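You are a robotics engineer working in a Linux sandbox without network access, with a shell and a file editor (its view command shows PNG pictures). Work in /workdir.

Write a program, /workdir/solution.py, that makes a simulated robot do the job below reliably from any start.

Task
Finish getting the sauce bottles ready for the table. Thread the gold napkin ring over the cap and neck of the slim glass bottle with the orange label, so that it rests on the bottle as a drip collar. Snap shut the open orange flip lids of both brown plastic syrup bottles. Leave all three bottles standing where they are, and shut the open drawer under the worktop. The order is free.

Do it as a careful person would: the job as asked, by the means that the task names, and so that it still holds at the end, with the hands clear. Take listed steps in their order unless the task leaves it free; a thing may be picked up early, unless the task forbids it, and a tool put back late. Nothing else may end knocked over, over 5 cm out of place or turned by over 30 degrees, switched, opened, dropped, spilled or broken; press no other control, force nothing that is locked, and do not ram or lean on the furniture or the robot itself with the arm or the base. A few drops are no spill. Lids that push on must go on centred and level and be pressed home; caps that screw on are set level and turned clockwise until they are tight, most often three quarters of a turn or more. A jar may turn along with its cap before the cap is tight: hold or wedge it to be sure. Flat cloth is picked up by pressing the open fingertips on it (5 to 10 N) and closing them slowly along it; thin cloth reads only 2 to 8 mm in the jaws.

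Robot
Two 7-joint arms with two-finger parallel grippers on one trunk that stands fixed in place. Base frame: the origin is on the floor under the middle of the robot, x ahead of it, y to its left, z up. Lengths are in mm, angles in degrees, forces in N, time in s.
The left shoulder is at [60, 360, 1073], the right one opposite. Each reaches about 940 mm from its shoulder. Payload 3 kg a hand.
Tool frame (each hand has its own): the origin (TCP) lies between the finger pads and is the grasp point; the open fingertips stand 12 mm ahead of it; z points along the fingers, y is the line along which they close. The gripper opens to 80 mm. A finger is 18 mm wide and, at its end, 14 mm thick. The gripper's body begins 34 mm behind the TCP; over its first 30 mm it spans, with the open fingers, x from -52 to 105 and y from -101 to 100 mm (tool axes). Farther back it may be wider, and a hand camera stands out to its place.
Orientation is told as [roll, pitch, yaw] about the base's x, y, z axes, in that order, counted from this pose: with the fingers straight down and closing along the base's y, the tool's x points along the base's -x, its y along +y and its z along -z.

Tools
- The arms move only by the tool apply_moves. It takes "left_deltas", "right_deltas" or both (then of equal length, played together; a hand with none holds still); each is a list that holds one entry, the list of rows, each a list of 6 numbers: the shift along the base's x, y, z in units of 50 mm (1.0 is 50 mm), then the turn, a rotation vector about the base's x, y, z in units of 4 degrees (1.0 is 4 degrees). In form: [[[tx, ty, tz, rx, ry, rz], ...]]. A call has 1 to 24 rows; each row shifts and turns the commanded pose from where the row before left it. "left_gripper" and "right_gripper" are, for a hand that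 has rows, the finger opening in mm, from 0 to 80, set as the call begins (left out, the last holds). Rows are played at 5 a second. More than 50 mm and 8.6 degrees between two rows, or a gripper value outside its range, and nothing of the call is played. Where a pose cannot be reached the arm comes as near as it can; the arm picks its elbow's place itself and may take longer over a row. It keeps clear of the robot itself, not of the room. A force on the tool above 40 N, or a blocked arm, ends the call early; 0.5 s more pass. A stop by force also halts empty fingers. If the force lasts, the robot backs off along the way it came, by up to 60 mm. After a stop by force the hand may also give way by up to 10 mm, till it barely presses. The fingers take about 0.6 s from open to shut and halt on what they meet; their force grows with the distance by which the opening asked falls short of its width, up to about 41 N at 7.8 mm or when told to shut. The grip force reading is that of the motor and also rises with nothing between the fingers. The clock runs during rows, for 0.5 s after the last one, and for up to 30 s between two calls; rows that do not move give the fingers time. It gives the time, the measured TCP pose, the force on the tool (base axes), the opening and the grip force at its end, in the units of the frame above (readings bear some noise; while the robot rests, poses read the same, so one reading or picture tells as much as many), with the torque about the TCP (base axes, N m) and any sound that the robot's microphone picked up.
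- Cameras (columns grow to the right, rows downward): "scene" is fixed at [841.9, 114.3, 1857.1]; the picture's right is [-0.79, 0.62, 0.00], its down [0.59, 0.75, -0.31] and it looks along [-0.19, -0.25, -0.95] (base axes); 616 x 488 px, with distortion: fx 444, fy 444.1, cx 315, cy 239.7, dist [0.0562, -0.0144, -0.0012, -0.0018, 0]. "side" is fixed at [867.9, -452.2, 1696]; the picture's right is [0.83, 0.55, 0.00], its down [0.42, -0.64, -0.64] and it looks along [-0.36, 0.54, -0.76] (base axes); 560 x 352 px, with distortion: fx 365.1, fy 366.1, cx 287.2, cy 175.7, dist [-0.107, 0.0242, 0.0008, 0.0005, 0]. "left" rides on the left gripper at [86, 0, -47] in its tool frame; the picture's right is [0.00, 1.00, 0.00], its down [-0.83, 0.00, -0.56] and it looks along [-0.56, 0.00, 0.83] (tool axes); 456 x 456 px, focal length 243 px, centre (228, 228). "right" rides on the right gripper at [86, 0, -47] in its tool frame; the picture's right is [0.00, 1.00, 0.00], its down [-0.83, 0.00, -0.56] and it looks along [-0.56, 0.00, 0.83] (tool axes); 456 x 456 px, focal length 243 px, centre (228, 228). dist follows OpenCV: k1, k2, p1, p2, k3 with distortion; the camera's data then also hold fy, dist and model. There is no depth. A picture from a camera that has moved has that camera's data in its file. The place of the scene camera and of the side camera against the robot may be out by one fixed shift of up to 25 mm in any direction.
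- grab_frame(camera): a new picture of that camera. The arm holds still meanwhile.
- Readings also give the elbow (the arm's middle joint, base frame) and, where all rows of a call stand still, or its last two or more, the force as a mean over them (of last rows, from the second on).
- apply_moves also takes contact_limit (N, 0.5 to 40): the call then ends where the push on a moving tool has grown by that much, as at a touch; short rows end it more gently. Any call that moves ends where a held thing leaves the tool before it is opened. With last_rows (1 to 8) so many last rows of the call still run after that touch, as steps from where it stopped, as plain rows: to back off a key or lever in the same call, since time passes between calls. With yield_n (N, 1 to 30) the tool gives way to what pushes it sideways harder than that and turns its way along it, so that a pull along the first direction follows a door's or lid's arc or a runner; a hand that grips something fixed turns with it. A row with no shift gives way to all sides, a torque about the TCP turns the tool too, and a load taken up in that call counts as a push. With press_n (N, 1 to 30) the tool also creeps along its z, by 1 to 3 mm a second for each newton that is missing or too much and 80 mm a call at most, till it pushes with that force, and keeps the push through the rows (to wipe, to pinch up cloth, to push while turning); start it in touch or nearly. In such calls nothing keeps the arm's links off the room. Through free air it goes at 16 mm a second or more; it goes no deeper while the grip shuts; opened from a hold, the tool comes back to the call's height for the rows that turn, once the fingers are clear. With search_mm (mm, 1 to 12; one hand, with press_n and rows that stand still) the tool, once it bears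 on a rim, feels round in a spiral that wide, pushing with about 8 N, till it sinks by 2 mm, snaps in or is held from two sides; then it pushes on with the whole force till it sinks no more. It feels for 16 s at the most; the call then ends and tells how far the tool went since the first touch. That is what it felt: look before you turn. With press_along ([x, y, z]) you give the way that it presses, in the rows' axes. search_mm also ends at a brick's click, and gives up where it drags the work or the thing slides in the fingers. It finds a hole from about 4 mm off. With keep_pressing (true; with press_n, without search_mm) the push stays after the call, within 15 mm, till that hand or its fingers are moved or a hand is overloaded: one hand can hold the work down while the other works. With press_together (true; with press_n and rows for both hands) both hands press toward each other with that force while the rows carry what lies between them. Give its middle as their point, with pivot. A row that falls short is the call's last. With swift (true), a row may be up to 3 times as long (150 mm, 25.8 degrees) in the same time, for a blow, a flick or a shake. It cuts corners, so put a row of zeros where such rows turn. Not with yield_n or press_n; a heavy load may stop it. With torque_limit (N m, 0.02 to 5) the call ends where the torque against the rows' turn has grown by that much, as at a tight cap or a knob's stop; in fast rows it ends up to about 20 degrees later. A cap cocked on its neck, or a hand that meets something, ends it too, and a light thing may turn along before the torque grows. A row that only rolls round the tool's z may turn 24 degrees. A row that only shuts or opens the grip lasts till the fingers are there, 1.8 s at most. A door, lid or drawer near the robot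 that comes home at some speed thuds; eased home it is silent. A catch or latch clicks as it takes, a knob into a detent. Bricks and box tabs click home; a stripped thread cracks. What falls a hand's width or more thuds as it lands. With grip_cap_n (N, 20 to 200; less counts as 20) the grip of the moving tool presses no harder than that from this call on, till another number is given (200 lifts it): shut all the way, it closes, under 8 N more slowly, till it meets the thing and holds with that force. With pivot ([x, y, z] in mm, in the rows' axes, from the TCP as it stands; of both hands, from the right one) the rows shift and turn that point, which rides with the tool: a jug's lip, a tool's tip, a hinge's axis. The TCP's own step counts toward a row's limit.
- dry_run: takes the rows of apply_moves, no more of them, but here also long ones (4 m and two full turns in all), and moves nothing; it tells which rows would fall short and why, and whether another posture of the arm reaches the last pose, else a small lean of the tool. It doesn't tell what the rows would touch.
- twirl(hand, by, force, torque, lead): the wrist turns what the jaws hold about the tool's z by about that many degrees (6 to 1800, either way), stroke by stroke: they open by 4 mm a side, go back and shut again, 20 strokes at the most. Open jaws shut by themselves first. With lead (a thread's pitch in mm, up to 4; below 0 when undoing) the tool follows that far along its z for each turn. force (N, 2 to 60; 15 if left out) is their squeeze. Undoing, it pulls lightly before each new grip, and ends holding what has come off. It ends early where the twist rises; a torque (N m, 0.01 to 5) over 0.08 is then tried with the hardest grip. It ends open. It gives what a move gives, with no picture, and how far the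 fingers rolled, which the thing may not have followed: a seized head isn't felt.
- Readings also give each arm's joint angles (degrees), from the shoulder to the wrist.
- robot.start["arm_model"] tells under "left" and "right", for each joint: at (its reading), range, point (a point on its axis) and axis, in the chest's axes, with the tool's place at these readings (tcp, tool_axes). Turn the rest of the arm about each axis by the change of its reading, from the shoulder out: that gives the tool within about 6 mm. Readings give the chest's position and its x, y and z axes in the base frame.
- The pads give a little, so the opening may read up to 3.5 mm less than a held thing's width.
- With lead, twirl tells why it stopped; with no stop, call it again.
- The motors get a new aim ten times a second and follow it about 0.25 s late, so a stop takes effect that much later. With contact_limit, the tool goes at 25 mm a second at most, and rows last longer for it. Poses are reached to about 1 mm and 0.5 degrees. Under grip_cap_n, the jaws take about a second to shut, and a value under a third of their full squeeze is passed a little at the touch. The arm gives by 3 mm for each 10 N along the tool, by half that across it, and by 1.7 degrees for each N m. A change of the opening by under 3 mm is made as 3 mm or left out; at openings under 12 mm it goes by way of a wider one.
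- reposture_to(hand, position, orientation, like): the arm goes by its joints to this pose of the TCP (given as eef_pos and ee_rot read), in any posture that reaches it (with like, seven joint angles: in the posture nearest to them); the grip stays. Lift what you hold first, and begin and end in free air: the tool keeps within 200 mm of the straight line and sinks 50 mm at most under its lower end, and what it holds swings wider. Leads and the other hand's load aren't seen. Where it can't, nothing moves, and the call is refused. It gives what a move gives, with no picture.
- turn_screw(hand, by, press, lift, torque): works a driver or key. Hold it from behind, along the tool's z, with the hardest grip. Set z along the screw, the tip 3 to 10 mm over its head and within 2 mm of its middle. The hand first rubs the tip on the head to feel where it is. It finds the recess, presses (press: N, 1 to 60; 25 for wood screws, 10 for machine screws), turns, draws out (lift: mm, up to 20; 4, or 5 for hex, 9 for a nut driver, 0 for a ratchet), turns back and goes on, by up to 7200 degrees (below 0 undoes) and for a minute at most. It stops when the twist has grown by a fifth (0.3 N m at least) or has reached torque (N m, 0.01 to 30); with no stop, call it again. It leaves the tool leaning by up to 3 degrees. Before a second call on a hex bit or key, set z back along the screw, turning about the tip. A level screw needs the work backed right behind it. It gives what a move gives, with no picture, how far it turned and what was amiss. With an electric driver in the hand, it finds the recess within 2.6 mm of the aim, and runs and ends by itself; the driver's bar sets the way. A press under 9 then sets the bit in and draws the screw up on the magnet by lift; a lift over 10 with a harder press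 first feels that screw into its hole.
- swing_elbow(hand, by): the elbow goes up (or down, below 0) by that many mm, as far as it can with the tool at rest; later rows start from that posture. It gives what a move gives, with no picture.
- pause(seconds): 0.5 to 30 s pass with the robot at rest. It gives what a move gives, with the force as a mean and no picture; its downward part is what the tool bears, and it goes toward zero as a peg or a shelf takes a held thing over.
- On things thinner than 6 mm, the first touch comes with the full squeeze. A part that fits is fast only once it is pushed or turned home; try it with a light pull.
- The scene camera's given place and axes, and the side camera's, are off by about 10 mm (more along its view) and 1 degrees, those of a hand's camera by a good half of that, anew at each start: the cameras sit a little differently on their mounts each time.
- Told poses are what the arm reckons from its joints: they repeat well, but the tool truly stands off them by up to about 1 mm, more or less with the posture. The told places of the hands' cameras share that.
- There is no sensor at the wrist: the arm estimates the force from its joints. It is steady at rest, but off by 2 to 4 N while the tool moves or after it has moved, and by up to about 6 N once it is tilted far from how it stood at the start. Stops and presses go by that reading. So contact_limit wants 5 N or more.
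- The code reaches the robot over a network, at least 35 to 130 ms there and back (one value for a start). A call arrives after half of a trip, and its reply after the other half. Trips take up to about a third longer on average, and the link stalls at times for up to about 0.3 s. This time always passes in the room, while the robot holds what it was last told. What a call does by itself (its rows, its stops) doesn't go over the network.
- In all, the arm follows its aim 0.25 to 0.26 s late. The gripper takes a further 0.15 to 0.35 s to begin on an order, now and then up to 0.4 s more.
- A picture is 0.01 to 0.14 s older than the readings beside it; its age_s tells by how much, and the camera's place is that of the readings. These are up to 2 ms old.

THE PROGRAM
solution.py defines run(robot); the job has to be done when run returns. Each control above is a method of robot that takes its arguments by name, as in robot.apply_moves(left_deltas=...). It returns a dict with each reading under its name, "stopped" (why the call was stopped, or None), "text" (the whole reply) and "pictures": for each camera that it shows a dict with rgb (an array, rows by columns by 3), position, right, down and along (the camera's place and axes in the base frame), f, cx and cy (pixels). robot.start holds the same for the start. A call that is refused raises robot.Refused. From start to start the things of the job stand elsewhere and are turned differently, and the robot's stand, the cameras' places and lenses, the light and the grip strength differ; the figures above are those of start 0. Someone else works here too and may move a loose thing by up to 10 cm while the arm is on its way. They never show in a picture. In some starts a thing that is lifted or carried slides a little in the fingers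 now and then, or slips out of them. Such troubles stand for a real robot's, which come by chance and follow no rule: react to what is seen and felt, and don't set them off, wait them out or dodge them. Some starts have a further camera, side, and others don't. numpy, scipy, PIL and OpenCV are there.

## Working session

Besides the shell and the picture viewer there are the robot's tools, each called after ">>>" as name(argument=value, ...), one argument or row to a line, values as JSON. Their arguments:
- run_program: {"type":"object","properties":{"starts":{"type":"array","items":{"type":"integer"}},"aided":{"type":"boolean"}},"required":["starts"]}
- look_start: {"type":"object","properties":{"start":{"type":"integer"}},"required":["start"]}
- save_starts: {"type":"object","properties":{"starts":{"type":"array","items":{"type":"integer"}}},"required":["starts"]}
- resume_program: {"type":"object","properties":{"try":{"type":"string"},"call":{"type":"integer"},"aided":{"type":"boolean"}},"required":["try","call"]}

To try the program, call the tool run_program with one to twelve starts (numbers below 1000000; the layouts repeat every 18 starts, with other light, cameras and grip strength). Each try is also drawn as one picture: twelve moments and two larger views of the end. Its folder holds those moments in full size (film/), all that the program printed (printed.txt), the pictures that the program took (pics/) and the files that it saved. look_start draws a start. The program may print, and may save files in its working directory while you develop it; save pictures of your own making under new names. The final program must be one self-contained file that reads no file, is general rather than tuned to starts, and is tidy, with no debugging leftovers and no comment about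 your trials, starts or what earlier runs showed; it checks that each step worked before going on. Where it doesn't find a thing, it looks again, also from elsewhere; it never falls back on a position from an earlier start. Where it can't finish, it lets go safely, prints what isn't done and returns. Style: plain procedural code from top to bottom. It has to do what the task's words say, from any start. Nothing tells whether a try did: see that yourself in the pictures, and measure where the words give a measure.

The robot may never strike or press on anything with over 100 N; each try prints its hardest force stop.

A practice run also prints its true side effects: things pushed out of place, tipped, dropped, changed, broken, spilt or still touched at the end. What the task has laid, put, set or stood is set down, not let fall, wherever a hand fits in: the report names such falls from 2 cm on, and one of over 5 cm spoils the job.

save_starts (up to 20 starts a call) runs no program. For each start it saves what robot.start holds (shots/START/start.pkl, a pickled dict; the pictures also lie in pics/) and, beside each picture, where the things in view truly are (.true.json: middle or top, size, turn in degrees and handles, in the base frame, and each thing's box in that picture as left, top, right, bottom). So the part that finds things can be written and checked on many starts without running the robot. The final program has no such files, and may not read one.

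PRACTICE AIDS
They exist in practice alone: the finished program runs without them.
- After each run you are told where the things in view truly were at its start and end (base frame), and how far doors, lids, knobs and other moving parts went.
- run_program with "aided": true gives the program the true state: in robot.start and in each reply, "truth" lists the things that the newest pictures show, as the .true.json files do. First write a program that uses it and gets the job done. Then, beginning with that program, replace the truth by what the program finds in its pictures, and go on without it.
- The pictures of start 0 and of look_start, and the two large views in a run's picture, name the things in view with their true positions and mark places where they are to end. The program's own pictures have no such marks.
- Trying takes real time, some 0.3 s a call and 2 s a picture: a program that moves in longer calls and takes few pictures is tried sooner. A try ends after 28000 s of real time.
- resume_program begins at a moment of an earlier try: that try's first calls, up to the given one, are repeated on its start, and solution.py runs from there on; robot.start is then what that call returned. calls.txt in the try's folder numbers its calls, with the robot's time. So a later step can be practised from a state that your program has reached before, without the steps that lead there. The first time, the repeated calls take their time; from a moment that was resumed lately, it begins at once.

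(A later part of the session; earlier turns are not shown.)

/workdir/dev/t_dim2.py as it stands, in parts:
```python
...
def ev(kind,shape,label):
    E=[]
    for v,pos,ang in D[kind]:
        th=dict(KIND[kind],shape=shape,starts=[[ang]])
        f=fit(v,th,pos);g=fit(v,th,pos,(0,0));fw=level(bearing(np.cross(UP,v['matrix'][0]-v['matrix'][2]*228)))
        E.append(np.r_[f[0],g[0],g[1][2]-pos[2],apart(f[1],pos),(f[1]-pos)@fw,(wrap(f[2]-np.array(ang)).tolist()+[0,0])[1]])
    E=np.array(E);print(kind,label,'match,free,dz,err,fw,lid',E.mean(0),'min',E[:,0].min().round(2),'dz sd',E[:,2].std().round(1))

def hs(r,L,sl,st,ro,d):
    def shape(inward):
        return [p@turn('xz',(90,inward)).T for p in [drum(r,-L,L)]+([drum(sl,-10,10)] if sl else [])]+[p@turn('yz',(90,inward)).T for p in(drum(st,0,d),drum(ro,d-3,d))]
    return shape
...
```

```bash
cd /workdir/dev; cat p_task.py
```

```text
def has_changed(thing, before):
    """Whether a thing stands or lies so differently that a plan made for it no longer holds."""
    if apart(thing["pos"], before["pos"]) > 8 or (thing.get("axis") is None) != (before.get("axis") is None):
        return True
    return (abs(wrap(thing.get("hinge", 0) - before.get("hinge", 0))) > 15
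            or abs(wrap(2 * ((thing.get("axis") or 0) - (before.get("axis") or 0)))) > 16)


def close_in(robot, thing, planner):
    """Bring a hand down toward a thing in stages, looking at each; plan anew if it is not as it was thought."""
    for _ in range(6):
        plan, planned, unseen = planner(thing), dict(thing), 0
        hand, rot = plan["hand"], plan["rot"]
        bring_over(robot, hand, thing["pos"] + plan["views"][0][0], rot)
        for number, (offset, opening) in enumerate(plan["views"], 1):
            go(robot, hand, within_reach(hand, thing["pos"] + offset, rot), rot, step=25, grip=opening)
            if not see(robot, hand, thing) and number > 1:
                find_again(robot, thing)
                break
            if has_changed(thing, planned):
                break
        else:
            return plan
    raise Trouble("it does not stay where it was seen")


def pushing_pose(hand, point, inward):
    """A pose with the face of the shut fingers at the point, leaning as far as the arm does with ease."""
    for tilt in range(36, -1, -3):
        rot = attitude(inward, tilt, 0)
        pos = point - rot @ FINGER_FACE
        joints = posture(hand, pos, rot)
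        if joints is not None and joints[3] < 148 and joints[5] > -24 and not cramped(hand, joints):
            break
    return pos, rot


def drawer_hand(handle):
    """The arm that can follow the drawer in, and whose fingers can lean the most at the handle."""
    def awkwardness(hand):
        near, far = (pushing_pose(hand, handle["pos"] + depth * level(handle["inward"]), handle["inward"])
                     for depth in (-20, 160))
        return 100 * (posture(hand, *far) is None) - near[1][2, 2] + apart(handle["pos"], arms[hand]["shoulder"]) / 1e5
    return min(HANDS, key=awkwardness)


def push_drawer(robot, hand, handle):
    """Push at the handle, each time more firmly, till the drawer clicks or goes no farther; returns how far it went."""
    inward, travel = level(handle["inward"]), -30
    pos, rot = pushing_pose(hand, handle["pos"] + travel * inward, handle["inward"])
    go(robot, hand, pos + 130 * UP, rot, grip=0)
    go(robot, hand, pos + 50 * UP, rot)
    go(robot, hand, pos, rot, step=15, contact_limit=12)
    for limit in (15, 24, 32):
        depths = np.arange(travel + 20, travel + 450, 20)
        poses = [pushing_pose(hand, handle["pos"] + depth * inward, handle["inward"]) for depth in depths]
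        follow(robot, hand, poses, step=10 if limit == 15 else 3, contact_limit=limit)
        pos, rot = tool(hand)
        before, travel = travel, (pos + rot @ FINGER_FACE - handle["pos"]) @ inward
        if now["clicked"] or (limit == 32 and now["stopped"] and travel - before < 4):
            return travel
    raise Trouble("it did not go home")


def shut_drawer(robot, handle, views):
    handle["starts"] = [[(room["inward"] + change,) for change in range(-30, 31, 15)]]
    find(robot, handle, views, look_at_handle)
    room["inward"], inward, first = handle["inward"], level(handle["inward"]), handle["pos"]
    hand, entry = approach_drawer(robot, handle)
    try:
        travel = push_drawer(robot, hand, handle)
        say('travel', travel)
        go(robot, hand, tool(hand)[0] - 50 * inward)
        rot = attitude(handle["inward"], 12, 0)
        handle["pos"] = first + travel * inward
        go(robot, hand, within_reach(hand, handle["pos"] - 100 * inward + 110 * UP, rot), rot, grip=80)
        if not see(robot, hand, handle) or (handle["pos"] - first) @ inward < max(travel - 12, 10):
            raise Trouble("it was not seen to stay shut")
    finally:
        if tool(hand)[0][2] < room["top"]:
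            move(robot, hand, tool(hand)[0] - 40 * inward)
        rise(robot, hand, room["top"] + 60)
        move(robot, hand, entry, attitude(handle["inward"], 0, 0))


def lowest_edge(rot):
    """From the TCP to the middle of the fingertips' lowest edge."""
    return rot @ np.array([-9 * np.sign(rot[2, 0]), 0, 12])


def sweep_path(bottle, rot):
    """TCP offsets from the cap for folding the lid over: the fingers rise with the lid's tip, so it cannot jam."""
    hinge = level(bottle["hinge"])
    across = rot[:, 1] * np.sign(rot[:, 1] @ hinge)
    points = []
    for angle, beside, below in ((max(bottle["lid"], 110) + 12, 25, 11), (90, 19, 8), (55, 26, 4)):
        angle = np.radians(angle)
        points.append((SYRUP_CAP_R - 40 * np.cos(angle) + beside) * hinge + (40 * np.sin(angle) - below) * UP)
    points += [23 * UP, 9 * across - 16 * hinge + 18 * UP]
    return [point - lowest_edge(rot) for point in points]


def plan_lid(bottle):
    cap, hinge, options = bottle["pos"], level(bottle["hinge"]), []
    for hand in HANDS:
        for option in stances(hand, cap, (40, 30, 50, 20)):
            path = sweep_path(bottle, option["rot"])
            option["path"] = [cap + offset for offset in path + [path[-1] - 9 * UP]]
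            option["cost"] += 150 * (1 - abs(option["rot"][:, 1] @ hinge)) + apart(cap, arms[hand]["shoulder"]) / 10
            option["cost"] += 4 * option["tilt"] * max(0, level(option["heading"]) @ hinge - 0.3)
            options.append(option)
    plan = choose(options, 0, obstacles(without=bottle))
    if plan is None:
        raise Trouble("no hand can get at it")
    back, start = level(plan["heading"]), sweep_path(bottle, plan["rot"])[0]
    plan["views"] = [(-45 * back - 35 * hinge + 100 * UP, 0), (start + 8 * hinge + 25 * UP, 0)]
    say('lid plan', plan["hand"], plan["heading"], plan["tilt"], plan["gap"], plan["joints"])
    return plan


def press_down(robot, hand):
    """Press in small steps till it clicks or bears the firmest push that is wanted, then ease off."""
    free, depth = now[hand + "_wrist_force"][2], 0
    while depth < 54:
        note(robot.apply_moves(**{hand + "_deltas": [[[0, 0, -1.5 / 50, 0, 0, 0]] * 2]}))
        depth += 3
        if now["clicked"] or now["stopped"] or now[hand + "_wrist_force"][2] - free > 33:
            break
    clicked = now["clicked"]
    say('pressed', depth, clicked, now[hand + "_wrist_force"], now[hand + "_eef_pos"], now["stopped"])
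    note(robot.apply_moves(**{hand + "_deltas": [[[0, 0, (depth + 12) / 300, 0, 0, 0]] * 6]}))
    return clicked


def shut_lid(robot, bottle):
    for _ in range(3):
        plan = close_in(robot, bottle, plan_lid)
        hand, rot = plan["hand"], plan["rot"]
        path = [bottle["pos"] + offset for offset in sweep_path(bottle, rot)]
        folded = (move(robot, hand, path[0], rot, step=8, contact_limit=9)
                  and follow(robot, hand, [(pos, rot) for pos in path[1:]], step=4, contact_limit=12))
        clicked = now["clicked"] or (folded and press_down(robot, hand))
        rise(robot, hand, bottle["pos"][2] + 65)
        view = bottle["pos"] - 45 * level(plan["heading"]) + 75 * UP
        go(robot, hand, within_reach(hand, view, rot), rot)
        if see(robot, hand, bottle) and clicked and bottle["lid"] < 20:
            return
    raise Trouble("it did not snap shut")


def plan_threading(hand, tilt, held, glass):
    """A stance for lowering the ring, whose middle is at held in tool axes, over the glass bottle."""
    cap, options = glass["pos"], []
    for stance in stances(hand, cap, (tilt, tilt + 3, tilt + 5)):
        to_ring = stance["rot"] @ held
        if (to_ring - stance["rot"] @ PALM_EDGE) @ level(stance["heading"]) < GLASS_CAP_R + 2:
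            continue    # the palm would not pass the cap
        for short in (1, 8, 16):
            path = [cap + height * UP - to_ring for height in (RING_H / 2 + 6, COLLAR_H - GLASS_H + short)]
            options.append(dict(stance, path=path, short=short, cost=stance["cost"] + 3 * short))
    return choose(options, 60, obstacles(without=glass))


def plan_upright_pick(ring, glass):
    options = []
    for hand in HANDS:
        for tilt, ahead, above in GRASPS:
            grasp = np.array([-ahead, 0, above])
            threading = plan_threading(hand, tilt, -attitude(0, tilt).T @ grasp, glass)
            for option in stances(hand, ring["pos"], (tilt,)) if threading else ():
                option["grasp"] = turn("z", option["heading"]) @ grasp
                option["path"] = [ring["pos"] + option["grasp"] + height * UP for height in (190, 90, 0)]
                option["cost"] += 2 * abs(tilt - 45) + 5 * (above - 7) + threading["cost"]
                option["cost"] += max(0, apart(glass["pos"], arms[hand]["shoulder"]) - 850) / 2
                options.append(dict(option, threading=threading))
    return choose(options, RING_OPENING, obstacles())


def plan_lying_pick(ring):
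    """A steep grasp across a ring that lies on its side, and a stance that tips it onto an end."""
    options = []
    for hand, tilt in itertools.product(HANDS, (0, 10, -10)):
        path = [ring["pos"] + height * UP for height in (190, 90, RING_R - RING_H / 2 + 2)]
        tipped = choose([dict(s, path=path) for s in stances(hand, ring["pos"], (tilt + 50, tilt + 44))],
                        RING_OPENING, obstacles())
        for heading in (ring["axis"], ring["axis"] + 180) if tipped else ():
            cost = tipped["cost"] + abs(tilt) + abs(wrap(heading - tipped["heading"]))
            options.append(dict(hand=hand, heading=heading, tilt=tilt, rot=attitude(heading, tilt), path=path,
                                grasp=path[-1] - ring["pos"], tipped=tipped, cost=cost))
    return choose(options, RING_OPENING, obstacles())


def plan_pick(ring, glass):
    plan = plan_upright_pick(ring, glass) if ring["axis"] is None else plan_lying_pick(ring)
    if plan is None:
        raise Trouble("no hand can get at it")
    plan["views"] = [(plan["grasp"] + height * UP, RING_OPENING) for height in (240, 110, 40)]
    say('pick plan', plan["hand"], plan["heading"], plan["tilt"], plan["gap"], plan["joints"], 'th', *[plan.get("threading", {}).get(k) for k in ("heading","tilt","short","gap")])
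    return plan


def holds_ring(hand):
    return 2 * RING_R - 10 < now[hand + "_gripper_width"] < 2 * RING_R + 4


def take_ring(robot, plan, ring):
    """Go down round the ring and shut the jaws, if it is still between them."""
    hand, aimed_at = plan["hand"], dict(ring)
    if (move(robot, hand, ring["pos"] + plan["grasp"], plan["rot"], step=5, contact_limit=8)
            and see(robot, hand, ring) and apart(ring["pos"], aimed_at["pos"]) < 5):
        set_grip(robot, hand, 0)
    say('grip', now[hand + "_gripper_width"], now[hand + "_gripper_force"])
    return holds_ring(hand)


def low_way(hand, goal, goal_rot):
    """Poses to the goal that keep the ring as low as the bottles allow, so that a slip is but a short fall."""
    pos, rot = tool(hand)
    spin = Rotation.from_matrix(goal_rot @ rot.T).as_rotvec()
    points, way = obstacles(), [(pos + 20 * UP, rot)]
    for share in np.linspace(0, 1, int(max(apart(pos, goal) / 18, np.linalg.norm(spin) / 0.08)) + 2):
        last, last_rot = way[-1]
        place = np.r_[(pos + share * (goal - pos))[:2], last[2]]
        turned = Rotation.from_rotvec(share * spin).as_matrix() @ rot
        while place[2] < travel_height():
            joints = posture(hand, place, turned)
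            if joints is not None and not cramped(hand, joints) and clearance(hand, joints, 46, points, 32) > 18:
                break
            place[2] += 15
        if place[2] > last[2]:
            way.append((np.r_[last[:2], place[2]], last_rot))
        way.append((place, turned))
    say('way', [int(p[2]) for p, r in way])
    return way + [(goal, goal_rot)]


def set_down(robot, hand, pos, rot):
    """Carry the ring to a pose on the worktop and lower it till it stands."""
    if follow(robot, hand, low_way(hand, pos + 25 * UP, rot), step=20) and holds_ring(hand):
        move(robot, hand, pos - 3 * UP, rot, step=3, contact_limit=6)


def lower_over_bottle(robot, plan, glass):
    """Carry the held ring to the glass bottle and down over its cap; False if it left the jaws on the way."""
    hand, threading = plan["hand"], plan["threading"]
    rot, held = threading["rot"], -plan["rot"].T @ plan["grasp"]
    for attempt in range(4):
        stand = glass["pos"] - (45 + 10 * attempt) * level(threading["heading"]) + 36 * UP - rot @ held
        way = low_way(hand, stand, rot) if attempt == 0 else [(np.r_[tool(hand)[0][:2], stand[2]], rot), (stand, rot)]
        arrived = follow(robot, hand, way, step=20)
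        if not holds_ring(hand):
            return False
        view, held = see_held(robot, hand, held)
        found = sight(view, glass)
        if not arrived or not found:
            continue
        settle(glass, *found[1:])
        over = glass["pos"] + 36 * UP
        rise(robot, hand, (over - rot @ held)[2])
        arrived = move(robot, hand, over - rot @ held, rot, step=10)
        if arrived and holds_ring(hand):
            held = see_held(robot, hand, held)[1]
            seat = glass["pos"] + (COLLAR_H - GLASS_H) * UP - rot @ held
            move(robot, hand, np.r_[seat[:2], tool(hand)[0][2] - 8], rot, step=4)
            move(robot, hand, seat + threading["short"] * UP, rot, step=4, contact_limit=7)
            if holds_ring(hand) and tool(hand)[0][2] - seat[2] < 30:
                return True
        if not holds_ring(hand):
            return False
    raise Trouble("it does not go over the cap")


def is_on_bottle(robot, plan, glass):
    """Look whether the ring rests round the neck of the glass bottle."""
    hand, heading, rot = plan["hand"], plan["threading"]["heading"], plan["threading"]["rot"]
    collar = glass["pos"] + (COLLAR_H - GLASS_H) * UP
    for back in (50, 110):
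        bring_over(robot, hand, glass["pos"] - back * level(heading), rot)
        match, place, _ = fit(look(robot, hand), UPRIGHT_RING, collar)
        say('collar', round(100 * match), place - collar)
        if match > 0.25 and apart(place, collar) < 8:
            return True
    return False


def thread_ring(robot, ring, glass, views):
    find(robot, ring, views)
    ring["pos"][2] = room["top"] + ring["height"]
    for _ in range(6):
        plan = close_in(robot, ring, lambda thing: plan_pick(thing, glass))
        hand, taken = plan["hand"], take_ring(robot, plan, ring)
        pick_pose = tool(hand)
        try:
            if taken and "tipped" in plan:
                set_down(robot, hand, ring["pos"] + 12 * UP, plan["tipped"]["rot"])
            elif taken:
                lower_over_bottle(robot, plan, glass)
        except (Trouble, robot.Refused):
            if holds_ring(hand):
                rise(robot, hand, travel_height() - 20)
                set_down(robot, hand, *pick_pose)
            raise
        finally:
            set_grip(robot, hand, RING_OPENING)
            move(robot, hand, np.r_[tool(hand)[0][:2], max(tool(hand)[0][2], travel_height() - 40)], step=12)
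        if taken and "threading" in plan and is_on_bottle(robot, plan, glass):
            return
        find_again(robot, ring)
    raise Trouble("it did not get onto the bottle")


def attempt(robot, name, step, *arguments):
    """Do a step of the job; if it fails, say so and take the hands away."""
    try:
        step(robot, *arguments)
        return True
    except (Trouble, robot.Refused) as trouble:
        print("Not done: %s (%s)" % (name, trouble))
        return False


def run(robot):
    note(robot.start)
    keep(None, robot.start)
    arms.update({hand: read_arm(robot.start, hand) for hand in HANDS})
    left, right = (arms[hand]["tcp"] for hand in HANDS)
    # Until they are measured, the worktop is taken to lie toward the hands, and as high as they allow.
    room.update(bottles=[], levels=[], inward=bearing(left + right), top=min(left[2], right[2]) - GLASS_H - 70)
    try:
        views = first_views(robot)
    except (Trouble, robot.Refused) as trouble:
        print("Not done: the whole job (%s)" % trouble)
        return
    syrups, glass = [dict(SYRUP), dict(SYRUP)], dict(GLASS)
    syrups = [s for s in syrups if attempt(robot, "shutting a syrup bottle's lid", find_bottle, s, views)]
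    has_glass = attempt(robot, "threading the napkin ring", find_bottle, glass, views)
    attempt(robot, "shutting the drawer", shut_drawer, dict(HANDLE), views)
    for bottle in syrups:
        attempt(robot, "shutting a syrup bottle's lid", shut_lid, bottle)
    if has_glass:
        attempt(robot, "threading the napkin ring", thread_ring, dict(RING), glass, views)
    for hand in HANDS:
        attempt(robot, "folding the %s arm away" % hand, rest, hand)
```

```bash
cd /workdir/dev; cat t_base.py t_dim2.py data.py view.py; ls ../runs | tail -8; nproc
```

```text
from data import *
import time,sys
def say(*a):pass
def trace(*a):pass
def check(*a):pass
exec(open('/workdir/dev/p_motion.py').read());exec(open('/workdir/dev/p_see.py').read())
np.set_printoptions(precision=1,suppress=True,linewidth=200)
START={}
def setstate(r):
    now.clear();now.update(r['state'])
def begin():
    for h in HANDS: arms[h]=dict(camera_shift=np.zeros(3))
def true_things(T,inward):
    out=[]
    for t in T:
        if 'flip lid' in t['name']:
            left=level(inward+90);out.append(('syrup',np.array(t['pivot'])+19*left-UP,(bearing(-left),t['now'])))
        if t['name']=='tangy sauce bottle': out.append(('glass',np.r_[t['centre'][:2],1096],()))
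        if t['name']=='napkin ring': out.append(('ring',np.array(t['centre']),()))
        if t['name']=='top end drawer': out.append(('handle',np.array(t['handles'][0]),(inward,)))
    return out
def inward_of(L): return bearing(-np.array(named(L[0][2]['truth'],'top end drawer')[0]['axis']))
KIND=dict(syrup=SYRUP,glass=GLASS,ring=RING,handle=HANDLE);room['bottles']=[]
def px(v,P):
    d=(np.atleast_2d(P)-v['origin'])@v['matrix'].T;return d[:,:2]/d[:,2:]
def tile(p,v,colour,parts,pos,text,size=300):
    lens = np.array([[p["f"], 0, p["cx"]], [0, p.get("fy", p["f"]), p["cy"]], [0, 0, 1]])
    rgb = cv2.undistort(p["rgb"], lens, np.array(p.get("dist", np.zeros(5))))
    c=px(v,pos)[0];half=max(25,60*v['focal']/((pos-v['origin'])@unit(v['matrix'][2])));k=size/2/half
    A=np.array([[k,0,size/2-k*c[0]],[0,k,size/2-k*c[1]]])
    im=cv2.warpAffine(rgb[:,:,::-1].copy(),A,(size,size),flags=cv2.INTER_CUBIC)
    m=cv2.warpAffine(v[colour]*255,A,(size,size))>127
    cv2.drawContours(im,cv2.findContours(np.uint8(m),cv2.RETR_LIST,cv2.CHAIN_APPROX_NONE)[0],-1,(255,0,0),1)
    for part in parts: cv2.polylines(im,[cv2.convexHull(np.int32(16*(px(v,part+pos)@A[:,:2].T+A[:,2])))],True,(0,255,0),1,cv2.LINE_AA,4)
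    cv2.putText(im,text,(3,14),0,.45,(0,0,255),1,cv2.LINE_AA);return im
def sheet(ims,n=6,path='/tmp/v.png'):
    ims=list(ims)
    while len(ims)%n: ims.append(np.zeros_like(ims[0]))
    cv2.imwrite(path,np.vstack([np.hstack(ims[i:i+n]) for i in range(0,len(ims),n)]))
def calib(L):
    begin()
    for h in HANDS:
        E=[(r) for t,c,r in L if c==h and r['state'][h+'_gripper_width']>79][:4]
        setstate(E[-1]);s=camera_shift(h,[r['pictures'][h] for r in E])
        if s is None: print('no calib',h)
        else: arms[h]['camera_shift']=s
def all_truth(L):
    out={}
    for t,c,r in L[:4]:
        if t=='start':
            for k,p,a in true_things(r['truth'],inward_of(L)): out[(k,tuple(p.round()))]=(k,p,a)
    return list(out.values())
exec(open('t_base.py').read())
D={}
for name,L in runs():
    calib(L);inward=inward_of(L)
    for i,(tag,cam,r) in enumerate(L[:-3]):
        if cam not in HANDS or tag!='handle' or (tag!='glass' and i%2): continue
        setstate(r);v=develop(cam,r['pictures'][cam])
        T=[t for t in true_things(r['truth'],inward) if t[0]==tag]
        if not T: continue
        kind,pos,ang=min(T,key=lambda t:apart(t[1],tool(cam)[0]))
        if apart(pos,tool(cam)[0])<170: D.setdefault(kind,[]).append((v,pos,ang))
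np.set_printoptions(precision=2)
def ev(kind,shape,label):
    E=[]
    for v,pos,ang in D[kind]:
        th=dict(KIND[kind],shape=shape,starts=[[ang]])
        f=fit(v,th,pos);g=fit(v,th,pos,(0,0));fw=level(bearing(np.cross(UP,v['matrix'][0]-v['matrix'][2]*228)))
        E.append(np.r_[f[0],g[0],g[1][2]-pos[2],apart(f[1],pos),(f[1]-pos)@fw,(wrap(f[2]-np.array(ang)).tolist()+[0,0])[1]])
    E=np.array(E);print(kind,label,'match,free,dz,err,fw,lid',E.mean(0),'min',E[:,0].min().round(2),'dz sd',E[:,2].std().round(1))

def hs(r,L,sl,st,ro,d):
    def shape(inward):
        return [p@turn('xz',(90,inward)).T for p in [drum(r,-L,L)]+([drum(sl,-10,10)] if sl else [])]+[p@turn('yz',(90,inward)).T for p in(drum(st,0,d),drum(ro,d-3,d))]
    return shape
for a in((6,32,0,5.5,9,28),(6,32,7,5.5,9,28),(5.6,32,7,5.5,9,28),(5.6,31.5,7,5.5,9,30),(5.6,32,7,5,9.5,30),(5.3,32,6.7,5,9,30)): ev('handle',hs(*a),a)
import pickle,glob,numpy as np,cv2
def readlog(d):
    out=[]
    with open(d+'/log.pkl','rb') as f:
        while True:
            try: x=pickle.load(f)
            except EOFError: return out
            if isinstance(x,list): return x
            out.append(x)
def runs(pat='01[34]_*'):
    for d in sorted(glob.glob('/workdir/runs/'+pat)):
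        yield d.split('/')[-1],readlog(d)
def named(T,n): return [t for t in T if t['name']==n]
import pickle,sys,cv2,numpy as np
sys.path.insert(0,'/workdir/dev');from data import readlog;L=readlog(sys.argv[1])
idx=[int(i) for i in sys.argv[2].split(',')] if len(sys.argv)>2 and sys.argv[2]!='all' else range(len(L))
cols=int(sys.argv[3]) if len(sys.argv)>3 else 4
sc=float(sys.argv[4]) if len(sys.argv)>4 else 1
ims=[]
for i in idx:
    tag,cam,r=L[i]
    im=r['pictures'][cam]['rgb'][:,:,::-1].copy()
    im=cv2.resize(im,(int(456*sc),int(456*sc)),interpolation=cv2.INTER_CUBIC)
    cv2.putText(im,f'{i} {tag}',(5,15),0,0.45,(0,255,0),1);ims.append(im)
while len(ims)%cols: ims.append(np.zeros_like(ims[0]))
cv2.imwrite('/tmp/v.png',np.vstack([np.hstack(ims[i:i+cols]) for i in range(0,len(ims),cols)]))
014_start4
014_start7
014_start9
015_start0
015_start11
016_start0
016_start11
016_start16
2
```

```bash
cd /workdir/dev; cat >> t_dim2.py <<'E'
for a in((6.3,32.5,7.3,5.5,9.5,30),(6.3,32.5,7.3,6,10,30),(6.6,33,7.6,6,10,30),(6,32,7,5.5,9.5,30)): ev('handle',hs(*a),a)
E
sed -i 's/^for a in((6,32,0,5.5,9,28).*//' t_dim2.py; timeout 500 python3 t_dim2.py 2>&1 | tail -5
```

```text
handle (6.3, 32.5, 7.3, 5.5, 9.5, 30) match,free,dz,err,fw,lid [0.69 0.73 7.51 1.98 0.31 0.  ] min 0.66 dz sd 3.6
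handle (6.3, 32.5, 7.3, 6, 10, 30) match,free,dz,err,fw,lid [0.7  0.73 6.91 1.97 0.27 0.  ] min 0.66 dz sd 3.2
handle (6.6, 33, 7.6, 6, 10, 30) match,free,dz,err,fw,lid [0.71 0.72 3.8  1.94 0.22 0.  ] min 0.67 dz sd 1.8
handle (6, 32, 7, 5.5, 9.5, 30) match,free,dz,err,fw,lid [ 0.67  0.73 10.75  1.97  0.28  0.  ] min 0.64 dz sd 4.1
```

>>> run_program(
  starts=[2,3,5,8,13,1],
  aided=true,
)

```text
start 2: the program ran to its end; ended at 237 s after 148 calls; force stops 0; side effects: none; picture: runs/017_start2/film.png
truly, at the start (base frame, mm): napkin ring middle [459.0, 572.0, 924.0], turned 62.0 degrees; tangy sauce bottle middle [660.0, 556.0, 1001.0], turned -12.0 degrees; top end drawer middle [644.0, 351.0, 796.0], slid to 140.0 (shut 0.0, open 420.0); maple flavour bottle flip lid middle [434.0, 726.0, 1094.0], turned to 110.0 degrees (shut 0.0, open 150.0); second maple flavour bottle flip lid middle [710.0, 464.0, 1094.0], turned to 110.0 degrees (shut 0.0, open 150.0); lid middle [660.0, 556.0, 1087.0], turned -12.0 degrees; maple flavour bottle middle [414.0, 746.0, 993.0], turned -135.0 degrees
truly, at the end (base frame, mm): napkin ring middle [660.0, 555.0, 1032.0], turned 3.0 degrees; tangy sauce bottle middle [660.0, 556.0, 1002.0], turned -12.0 degrees; top end drawer middle [743.0, 450.0, 796.0], slid to 0.0 (shut 0.0, open 420.0); maple flavour bottle flip lid middle [413.0, 746.0, 1081.0], turned to 0.0 degrees (shut 0.0, open 150.0); second maple flavour bottle flip lid middle [689.0, 485.0, 1081.0], turned to 0.0 degrees (shut 0.0, open 150.0); lid middle [660.0, 556.0, 1088.0], turned -12.0 degrees
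truly, parts that move: top end drawer slides from 0 (shut) to 420 (open) mm: 140 at the start, -0 to 140 on the way, 0 at the end; maple flavour bottle flip lid turns from 0 (shut) to 150 (open) degrees: 110 at the start, 0 to 110 on the way, 0 at the end; second maple flavour bottle flip lid turns from 0 (shut) to 150 (open) degrees: 110 at the start, 0 to 110 on the way, 0 at the end; hob plus key slides from 0 (shut) to 2 (open) mm: -0 at the start, -0 to -0 on the way, -0 at the end; hob minus key slides from 0 (shut) to 2 (open) mm: -0 at the start, -0 to -0 on the way, -0 at the end; blender speed dial turns from 0 (shut) to 120 (open) degrees: 0 at the start, 0 to 0 on the way, 0 at the end; third end drawer slides from 0 (shut) to 420 (open) mm: 0 at the start, 0 to 0 on the way, 0 at the end

start 3: the program ran to its end; ended at 234 s after 124 calls; force stops 0; side effects: none; picture: runs/017_start3/film.png
truly, at the start (base frame, mm): napkin ring middle [712.0, 14.0, 924.0], turned 49.0 degrees; tangy sauce bottle middle [939.0, -20.0, 1001.0], turned 137.0 degrees; top end drawer middle [703.0, -208.0, 796.0], slid to 140.0 (shut 0.0, open 420.0); maple flavour bottle flip lid middle [820.0, 206.0, 1094.0], turned to 110.0 degrees (shut 0.0, open 150.0); second maple flavour bottle flip lid middle [830.0, -174.0, 1094.0], turned to 110.0 degrees (shut 0.0, open 150.0)
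truly, at the end (base frame, mm): napkin ring middle [940.0, -21.0, 1032.0], turned 35.0 degrees; tangy sauce bottle middle [939.0, -20.0, 1001.0], turned 137.0 degrees; top end drawer middle [843.0, -208.0, 796.0], slid to -0.0 (shut 0.0, open 420.0); maple flavour bottle flip lid middle [820.0, 235.0, 1081.0], turned to -0.0 degrees (shut 0.0, open 150.0); second maple flavour bottle flip lid middle [830.0, -145.0, 1081.0], turned to -0.0 degrees (shut 0.0, open 150.0)
truly, parts that move: top end drawer slides from 0 (shut) to 420 (open) mm: 140 at the start, -0 to 140 on the way, -0 at the end; maple flavour bottle flip lid turns from 0 (shut) to 150 (open) degrees: 110 at the start, -0 to 110 on the way, -0 at the end; second maple flavour bottle flip lid turns from 0 (shut) to 150 (open) degrees: 110 at the start, -0 to 110 on the way, -0 at the end; hob plus key slides from 0 (shut) to 2 (open) mm: -0 at the start, -0 to -0 on the way, -0 at the end; hob minus key slides from 0 (shut) to 2 (open) mm: -0 at the start, -0 to -0 on the way, -0 at the end; blender speed dial turns from 0 (shut) to 120 (open) degrees: 0 at the start, 0 to 0 on the way, 0 at the end; third end drawer slides from 0 (shut) to 420 (open) mm: 0 at the start, 0 to 0 on the way, 0 at the end; second end drawer slides from 0 (shut) to 420 (open) mm: 0 at the start, 0 to 0 on the way, 0 at the end

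start 5: the program ran to its end; ended at 227 s after 129 calls; force stops 0; side effects: none; picture: runs/017_start5/film.png
truly, at the start (base frame, mm): napkin ring middle [571.0, 651.0, 924.0], turned 110.0 degrees; tangy sauce bottle middle [482.0, 449.0, 1001.0], turned 21.0 degrees; top end drawer middle [680.0, 315.0, 796.0], slid to 140.0 (shut 0.0, open 420.0); maple flavour bottle flip lid middle [469.0, 690.0, 1094.0], turned to 110.0 degrees (shut 0.0, open 150.0); second maple flavour bottle flip lid middle [745.0, 429.0, 1094.0], turned to 110.0 degrees (shut 0.0, open 150.0); lid middle [482.0, 449.0, 1087.0], turned 21.0 degrees
truly, at the end (base frame, mm): napkin ring middle [481.0, 449.0, 1032.0], turned 78.0 degrees; tangy sauce bottle middle [482.0, 449.0, 1002.0], turned 21.0 degrees; top end drawer middle [779.0, 414.0, 796.0], slid to -0.0 (shut 0.0, open 420.0); maple flavour bottle flip lid middle [449.0, 711.0, 1081.0], turned to -0.0 degrees (shut 0.0, open 150.0); second maple flavour bottle flip lid middle [725.0, 449.0, 1081.0], turned to -0.0 degrees (shut 0.0, open 150.0); lid middle [482.0, 449.0, 1088.0], turned 21.0 degrees
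truly, parts that move: top end drawer slides from 0 (shut) to 420 (open) mm: 140 at the start, -0 to 140 on the way, -0 at the end; maple flavour bottle flip lid turns from 0 (shut) to 150 (open) degrees: 110 at the start, -0 to 110 on the way, -0 at the end; second maple flavour bottle flip lid turns from 0 (shut) to 150 (open) degrees: 110 at the start, -0 to 110 on the way, -0 at the end; hob plus key slides from 0 (shut) to 2 (open) mm: -0 at the start, -0 to -0 on the way, -0 at the end; hob minus key slides from 0 (shut) to 2 (open) mm: -0 at the start, -0 to -0 on the way, -0 at the end; blender speed dial turns from 0 (shut) to 120 (open) degrees: 0 at the start, 0 to 0 on the way, 0 at the end; third end drawer slides from 0 (shut) to 420 (open) mm: 0 at the start, 0 to 0 on the way, 0 at the end; second end drawer slides from 0 (shut) to 420 (open) mm: 0 at the start, 0 to 0 on the way, 0 at the end

start 8: the program ran to its end; ended at 221 s after 119 calls; force stops 0; side effects: none; picture: runs/017_start8/film.png
truly, at the start (base frame, mm): napkin ring middle [719.0, -53.0, 924.0], turned 141.0 degrees; tangy sauce bottle middle [913.0, -82.0, 1001.0], turned 171.0 degrees; top end drawer middle [703.0, -208.0, 796.0], slid to 140.0 (shut 0.0, open 420.0); maple flavour bottle flip lid middle [820.0, 206.0, 1094.0], turned to 110.0 degrees (shut 0.0, open 150.0); second maple flavour bottle flip lid middle [830.0, -174.0, 1094.0], turned to 110.0 degrees (shut 0.0, open 150.0); maple flavour bottle middle [820.0, 235.0, 993.0], turned 180.0 degrees; maple flavour bottle middle [830.0, -145.0, 993.0], turned 180.0 degrees
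truly, at the end (base frame, mm): napkin ring middle [914.0, -82.0, 1032.0], turned 127.0 degrees; tangy sauce bottle middle [913.0, -82.0, 1001.0], turned 171.0 degrees; top end drawer middle [843.0, -208.0, 796.0], slid to 0.0 (shut 0.0, open 420.0); maple flavour bottle flip lid middle [820.0, 235.0, 1081.0], turned to -0.0 degrees (shut 0.0, open 150.0); second maple flavour bottle flip lid middle [830.0, -145.0, 1081.0], turned to 0.0 degrees (shut 0.0, open 150.0)
truly, parts that move: top end drawer slides from 0 (shut) to 420 (open) mm: 140 at the start, -0 to 140 on the way, 0 at the end; maple flavour bottle flip lid turns from 0 (shut) to 150 (open) degrees: 110 at the start, -0 to 110 on the way, -0 at the end; second maple flavour bottle flip lid turns from 0 (shut) to 150 (open) degrees: 110 at the start, 0 to 110 on the way, 0 at the end; hob plus key slides from 0 (shut) to 2 (open) mm: -0 at the start, -0 to -0 on the way, -0 at the end; hob minus key slides from 0 (shut) to 2 (open) mm: -0 at the start, -0 to -0 on the way, -0 at the end; blender speed dial turns from 0 (shut) to 120 (open) degrees: 0 at the start, 0 to 0 on the way, 0 at the end; second end drawer slides from 0 (shut) to 420 (open) mm: 0 at the start, 0 to 0 on the way, 0 at the end; third end drawer slides from 0 (shut) to 420 (open) mm: 0 at the start, 0 to 0 on the way, 0 at the end

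start 13: the program ran to its end; ended at 211 s after 143 calls; force stops 0; side effects: none; picture: runs/017_start13/film.png
truly, at the start (base frame, mm): napkin ring middle [559.0, 464.0, 924.0], turned 122.0 degrees; tangy sauce bottle middle [660.0, 547.0, 1001.0], turned 130.0 degrees; top end drawer middle [680.0, 315.0, 796.0], slid to 140.0 (shut 0.0, open 420.0); maple flavour bottle flip lid middle [469.0, 690.0, 1094.0], turned to 110.0 degrees (shut 0.0, open 150.0); second maple flavour bottle flip lid middle [745.0, 429.0, 1094.0], turned to 110.0 degrees (shut 0.0, open 150.0); lid middle [660.0, 547.0, 1087.0], turned 130.0 degrees; maple flavour bottle middle [449.0, 711.0, 993.0], turned -135.0 degrees
truly, at the end (base frame, mm): napkin ring middle [660.0, 547.0, 1032.0], turned 115.0 degrees; tangy sauce bottle middle [660.0, 547.0, 1001.0], turned 130.0 degrees; top end drawer middle [779.0, 414.0, 796.0], slid to 0.0 (shut 0.0, open 420.0); maple flavour bottle flip lid middle [449.0, 711.0, 1081.0], turned to -0.0 degrees (shut 0.0, open 150.0); second maple flavour bottle flip lid middle [725.0, 449.0, 1081.0], turned to -0.0 degrees (shut 0.0, open 150.0); lid middle [660.0, 547.0, 1087.0], turned 130.0 degrees
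truly, parts that move: top end drawer slides from 0 (shut) to 420 (open) mm: 140 at the start, -0 to 140 on the way, 0 at the end; maple flavour bottle flip lid turns from 0 (shut) to 150 (open) degrees: 110 at the start, -0 to 110 on the way, -0 at the end; second maple flavour bottle flip lid turns from 0 (shut) to 150 (open) degrees: 110 at the start, 0 to 110 on the way, -0 at the end; hob plus key slides from 0 (shut) to 2 (open) mm: -0 at the start, -0 to -0 on the way, -0 at the end; hob minus key slides from 0 (shut) to 2 (open) mm: -0 at the start, -0 to -0 on the way, -0 at the end; blender speed dial turns from 0 (shut) to 120 (open) degrees: 0 at the start, 0 to 0 on the way, 0 at the end; third end drawer slides from 0 (shut) to 420 (open) mm: 0 at the start, 0 to 0 on the way, 0 at the end; second end drawer slides from 0 (shut) to 420 (open) mm: 0 at the start, 0 to 0 on the way, 0 at the end

start 1: the program ran to its end; ended at 213 s after 117 calls; force stops 0; side effects: none; picture: runs/017_start1/film.png
truly, at the start (base frame, mm): napkin ring middle [786.0, 5.0, 924.0], turned -146.0 degrees; tangy sauce bottle middle [878.0, 69.0, 1001.0], turned 10.0 degrees; top end drawer middle [703.0, -258.0, 796.0], slid to 140.0 (shut 0.0, open 420.0); maple flavour bottle flip lid middle [820.0, 156.0, 1094.0], turned to 110.0 degrees (shut 0.0, open 150.0); second maple flavour bottle flip lid middle [830.0, -224.0, 1094.0], turned to 110.0 degrees (shut 0.0, open 150.0); maple flavour bottle middle [830.0, -195.0, 993.0], turned 180.0 degrees; blender speed dial middle [953.0, -370.0, 985.0], turned to 0.0 degrees (shut 0.0, open 120.0)
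truly, at the end (base frame, mm): napkin ring middle [877.0, 68.0, 1032.0], turned -137.0 degrees; tangy sauce bottle middle [878.0, 69.0, 1001.0], turned 10.0 degrees; top end drawer middle [843.0, -258.0, 796.0], slid to -0.0 (shut 0.0, open 420.0); maple flavour bottle flip lid middle [820.0, 185.0, 1081.0], turned to 0.0 degrees (shut 0.0, open 150.0); second maple flavour bottle flip lid middle [830.0, -195.0, 1081.0], turned to -0.0 degrees (shut 0.0, open 150.0)
truly, parts that move: top end drawer slides from 0 (shut) to 420 (open) mm: 140 at the start, -0 to 140 on the way, -0 at the end; maple flavour bottle flip lid turns from 0 (shut) to 150 (open) degrees: 110 at the start, 0 to 110 on the way, 0 at the end; second maple flavour bottle flip lid turns from 0 (shut) to 150 (open) degrees: 110 at the start, -0 to 110 on the way, -0 at the end; blender speed dial turns from 0 (shut) to 120 (open) degrees: 0 at the start, 0 to 0 on the way, 0 at the end; hob plus key slides from 0 (shut) to 2 (open) mm: -0 at the start, -0 to -0 on the way, -0 at the end; hob minus key slides from 0 (shut) to 2 (open) mm: -0 at the start, -0 to -0 on the way, -0 at the end; third end drawer slides from 0 (shut) to 420 (open) mm: 0 at the start, 0 to 0 on the way, 0 at the end; second end drawer slides from 0 (shut) to 420 (open) mm: 0 at the start, 0 to 0 on the way, 0 at the end
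```

```bash
cd /workdir/runs; for d in 017_*; do echo == $d; cat $d/printed.txt | head -5; grep "likely\|travel\|pressed\|plan\|collar\|held\|grip " $d/trace.txt | grep -v "^   [lr] " | cut -c1-210; done
```

```text
== 017_start1
likely syrup | 219 [823.4, 174.0, 1076.2] [250.9, 109.2] | 213 [819.4, -203.5, 1080.4] [270.3, 107.2]
likely syrup | 213 [819.4, -203.5, 1080.4] [270.3, 107.2]
likely glass | 158 [882.8, 67.6, 1077.8] []
likely handle | 220 [483.4, -260.4, 806.3] [-0.0] | 154 [623.5, 381.0, 804.1] [-24.8] | 131 [623.2, 454.4, 801.5] [-34.0]
travel 134.7
lid plan left -8.9 40 46.4 [13.6, 23.9, -1.4, 97.0, -5.2, 19.3, -172.1]
pressed 15 True [1.0, -0.6, 7.0] [816.2, 193.5, 1100.3] None
lid plan right 8.2 40 164.9 [15.3, 26.5, -3.0, 92.9, -5.0, 20.9, -171.1]
pressed 15 True [2.3, 3.9, 8.0] [831.2, -185.8, 1100.0] None
likely ring | 227 [785.9, 5.4, 922.8] []
pick plan right 26.8 45 60.4 [26.9, 44.3, -0.0, 93.0, -0.0, -2.3, -180.0] th 35.7 48 1 28.0
grip 44.8 40.5
  pic 33 right lower_over_bottle>see_held
   held 85 [-0.3, -1.0, 7.3] 44.8
  pic 34 right lower_over_bottle>see_held
   held 86 [-0.7, -1.6, 7.7] 44.8
collar 48 [-2.1, -1.2, 0.0]
== 017_start13
likely syrup | 225 [457.8, 708.1, 1074.5] [316.8, 110.2] | 220 [725.3, 438.9, 1080.7] [315.9, 106.9]
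likely syrup | 220 [725.3, 438.9, 1080.7] [315.9, 106.9]
likely glass | 218 [661.7, 548.9, 1083.1] []
likely handle | 194 [524.7, 162.3, 806.1] [45.8] | 169 [159.8, 709.5, 834.2] [2.8]
travel 132.1
lid plan left 45.9 40 108.4 [-36.8, -17.2, -8.0, 148.9, -18.4, 8.6, -162.2]
pressed 18 True [-1.4, 3.0, 16.0] [446.0, 717.7, 1099.7] None
lid plan left 27.5 40 26.1 [3.1, 6.4, -11.8, 119.4, -34.9, 19.4, -131.1]
pressed 18 True [-0.6, 2.5, 14.6] [718.2, 453.0, 1100.1] None
likely ring | 230 [559.8, 464.6, 923.4] []
pick plan left 11.6 40 70.9 [-11.5, 6.3, -0.1, 157.1, -0.1, -23.4, -180.0] th 17.2 40 1 29.0
grip 42.6 24.1
collar 33 [-60.8, -32.0, 0.0]
collar 0 [139.3, -68.2, 0.0]
likely ring | 221 [596.3, 504.6, 913.0] []
pick plan left 34.9 45 32.0 [-33.6, 8.9, 15.5, 134.5, -117.5, 15.1, -51.4] th 17.2 45 1 30.3
grip 45.4 24.4
  pic 45 left lower_over_bottle>see_held
   held 86 [-2.1, -1.2, 7.3] 45.4
  pic 46 left lower_over_bottle>see_held
   held 86 [-1.7, -1.2, 7.2] 45.4
collar 45 [0.4, -0.5, 0.0]
== 017_start2
likely syrup | 232 [420.6, 744.8, 1071.2] [318.0, 109.1] | 212 [683.0, 476.6, 1086.0] [316.4, 107.1]
likely syrup | 212 [683.0, 476.6, 1086.0] [316.4, 107.1]
likely glass | 190 [656.5, 558.2, 1085.8] []
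likely handle | 206 [483.4, 196.3, 819.2] [46.3] | 159 [132.5, 748.2, 798.5] [26.4]
travel 134.0
lid plan left 51.7 40 143.6 [-42.5, -17.7, -8.0, 149.1, -18.4, 8.9, -162.3]
pressed 12 True [-1.0, 0.5, 4.7] [408.0, 750.9, 1100.6] None
lid plan left 31.3 40 40.3 [-1.4, 1.1, -11.1, 125.4, -38.6, 19.0, -128.3]
pressed 12 True [-2.8, 0.7, 5.5] [682.6, 488.2, 1100.9] None
likely ring | 234 [456.5, 571.9, 923.7] []
pick plan left 64.2 45 102.1 [-49.1, -7.2, 22.6, 153.4, -100.2, 23.7, -48.5] th 14.1 50 1 11.2
grip 45.2 38.0
collar 0 [-0.6, 1.6, 0.0]
collar 0 [121.5, 21.9, 0.0]
likely ring | 208 [517.4, 581.9, 938.0] []
pick plan left 25.6 40 70.8 [-25.6, 5.6, 0.1, 157.7, 0.0, -23.3, -180.0] th 10.1 40 1 11.0
pick plan left 65.6 45 105.0 [-51.2, -7.6, 23.3, 153.9, -100.2, 23.5, -48.4] th 14.1 50 1 11.2
grip 44.0 38.1
  pic 48 left lower_over_bottle>see_held
   held 88 [-3.0, -1.4, 7.5] 44.0
  pic 49 left lower_over_bottle>see_held
   held 88 [-3.4, -1.2, 7.7] 44.0
collar 45 [0.1, -0.6, 0.0]
== 017_start3
likely syrup | 214 [815.2, 223.7, 1082.3] [270.7, 109.6] | 213 [811.5, -147.8, 1087.8] [266.7, 102.6]
likely syrup | 213 [811.5, -147.8, 1087.8] [266.7, 102.6]
likely glass | 193 [937.4, -18.0, 1086.0] []
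likely handle | 212 [482.3, -207.0, 814.8] [0.4] | 160 [611.2, 495.7, 824.3] [-23.0] | 144 [613.9, 425.4, 821.7] [-24.3]
travel 134.9
lid plan left -5.3 40 160.3 [10.1, 22.6, -1.6, 98.9, -5.3, 18.6, -172.0]
pressed 24 True [1.8, -2.5, 23.8] [817.9, 244.6, 1100.0] None
lid plan right 11.5 40 126.5 [18.6, 28.5, -3.0, 89.8, -4.6, 22.0, -171.4]
pressed 24 True [-1.5, 1.3, 21.9] [830.1, -137.0, 1099.6] None
likely ring | 219 [711.0, 13.0, 924.0] []
pick plan right 37.6 55 34.4 [5.8, 41.4, 27.6, 111.8, 4.9, -23.6, -205.0] th 25.1 58 16 16.7
grip 44.2 42.4
  pic 33 right lower_over_bottle>see_held
   held 87 [-1.8, -0.3, 8.5] 44.2
  pic 34 right lower_over_bottle>see_held
   held 88 [-2.1, -0.2, 8.4] 44.2
collar 48 [1.7, -1.3, 0.0]
== 017_start5
likely syrup | 224 [453.3, 706.0, 1072.0] [319.5, 109.2] | 217 [723.8, 440.0, 1079.5] [315.9, 105.8]
likely syrup | 217 [723.8, 440.0, 1079.5] [315.9, 105.8]
likely glass | 205 [475.6, 448.4, 1084.8] []
likely handle | 194 [111.4, 762.9, 805.4] [7.8] | 182 [163.6, 713.1, 804.4] [4.0] | 172 [518.6, 159.7, 813.5] [45.5]
travel 132.6
lid plan left 46.3 40 98.7 [-37.2, -17.9, -8.1, 149.3, -18.6, 8.9, -162.1]
pressed 15 True [-1.4, 2.9, 10.9] [441.8, 717.6, 1099.8] None
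lid plan left 27.8 40 59.6 [2.8, 5.7, -11.7, 120.1, -35.3, 19.5, -130.8]
pressed 18 True [-1.5, 3.1, 14.8] [715.6, 453.7, 1099.7] None
likely ring | 229 [569.4, 652.1, 920.5] []
pick plan left 65.9 36 15.6 [-25.4, 12.0, -5.0, 130.7, -70.8, 20.3, -79.8] th 36.2 39 1 171.4
grip 45.2 38.4
  pic 37 left lower_over_bottle>see_held
   held 76 [-2.0, -1.9, 9.8] 45.2
  pic 38 left lower_over_bottle>see_held
   held 79 [-2.2, -2.1, 10.0] 45.0
collar 46 [0.2, 0.8, 0.0]
== 017_start8
likely syrup | 219 [818.8, 224.5, 1079.1] [270.5, 99.6] | 217 [829.4, -146.1, 1071.3] [212.5, 120.9]
likely syrup | 217 [829.4, -146.1, 1071.3] [212.5, 120.9]
likely glass | 211 [914.9, -81.0, 1080.7] []
likely handle | 218 [484.2, -203.5, 808.3] [0.5] | 124 [626.8, 508.9, 800.8] [-29.4] | 115 [627.6, 434.9, 800.9] [3.1]
travel 134.4
lid plan left -5.2 40 184.0 [10.0, 22.6, -1.6, 99.0, -5.3, 18.6, -172.0]
pressed 18 True [-2.3, 4.5, 10.0] [818.6, 243.0, 1099.7] None
lid plan right 11.7 40 66.6 [18.7, 28.9, -3.0, 89.1, -4.6, 22.2, -171.5]
pressed 18 True [1.9, 0.8, 16.0] [831.8, -136.3, 1100.0] None
likely ring | 217 [718.3, -50.4, 923.0] []
pick plan right 25.0 36 44.0 [25.1, 29.9, -0.0, 112.6, -0.0, 1.5, -180.0] th 10.1 39 16 8.8
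grip 41.9 28.6
  pic 33 right lower_over_bottle>see_held
   held 80 [-2.9, -0.7, 14.9] 41.9
  pic 34 right lower_over_bottle>see_held
   held 83 [-3.2, -1.2, 15.4] 41.9
collar 49 [1.5, 1.0, 0.0]
```

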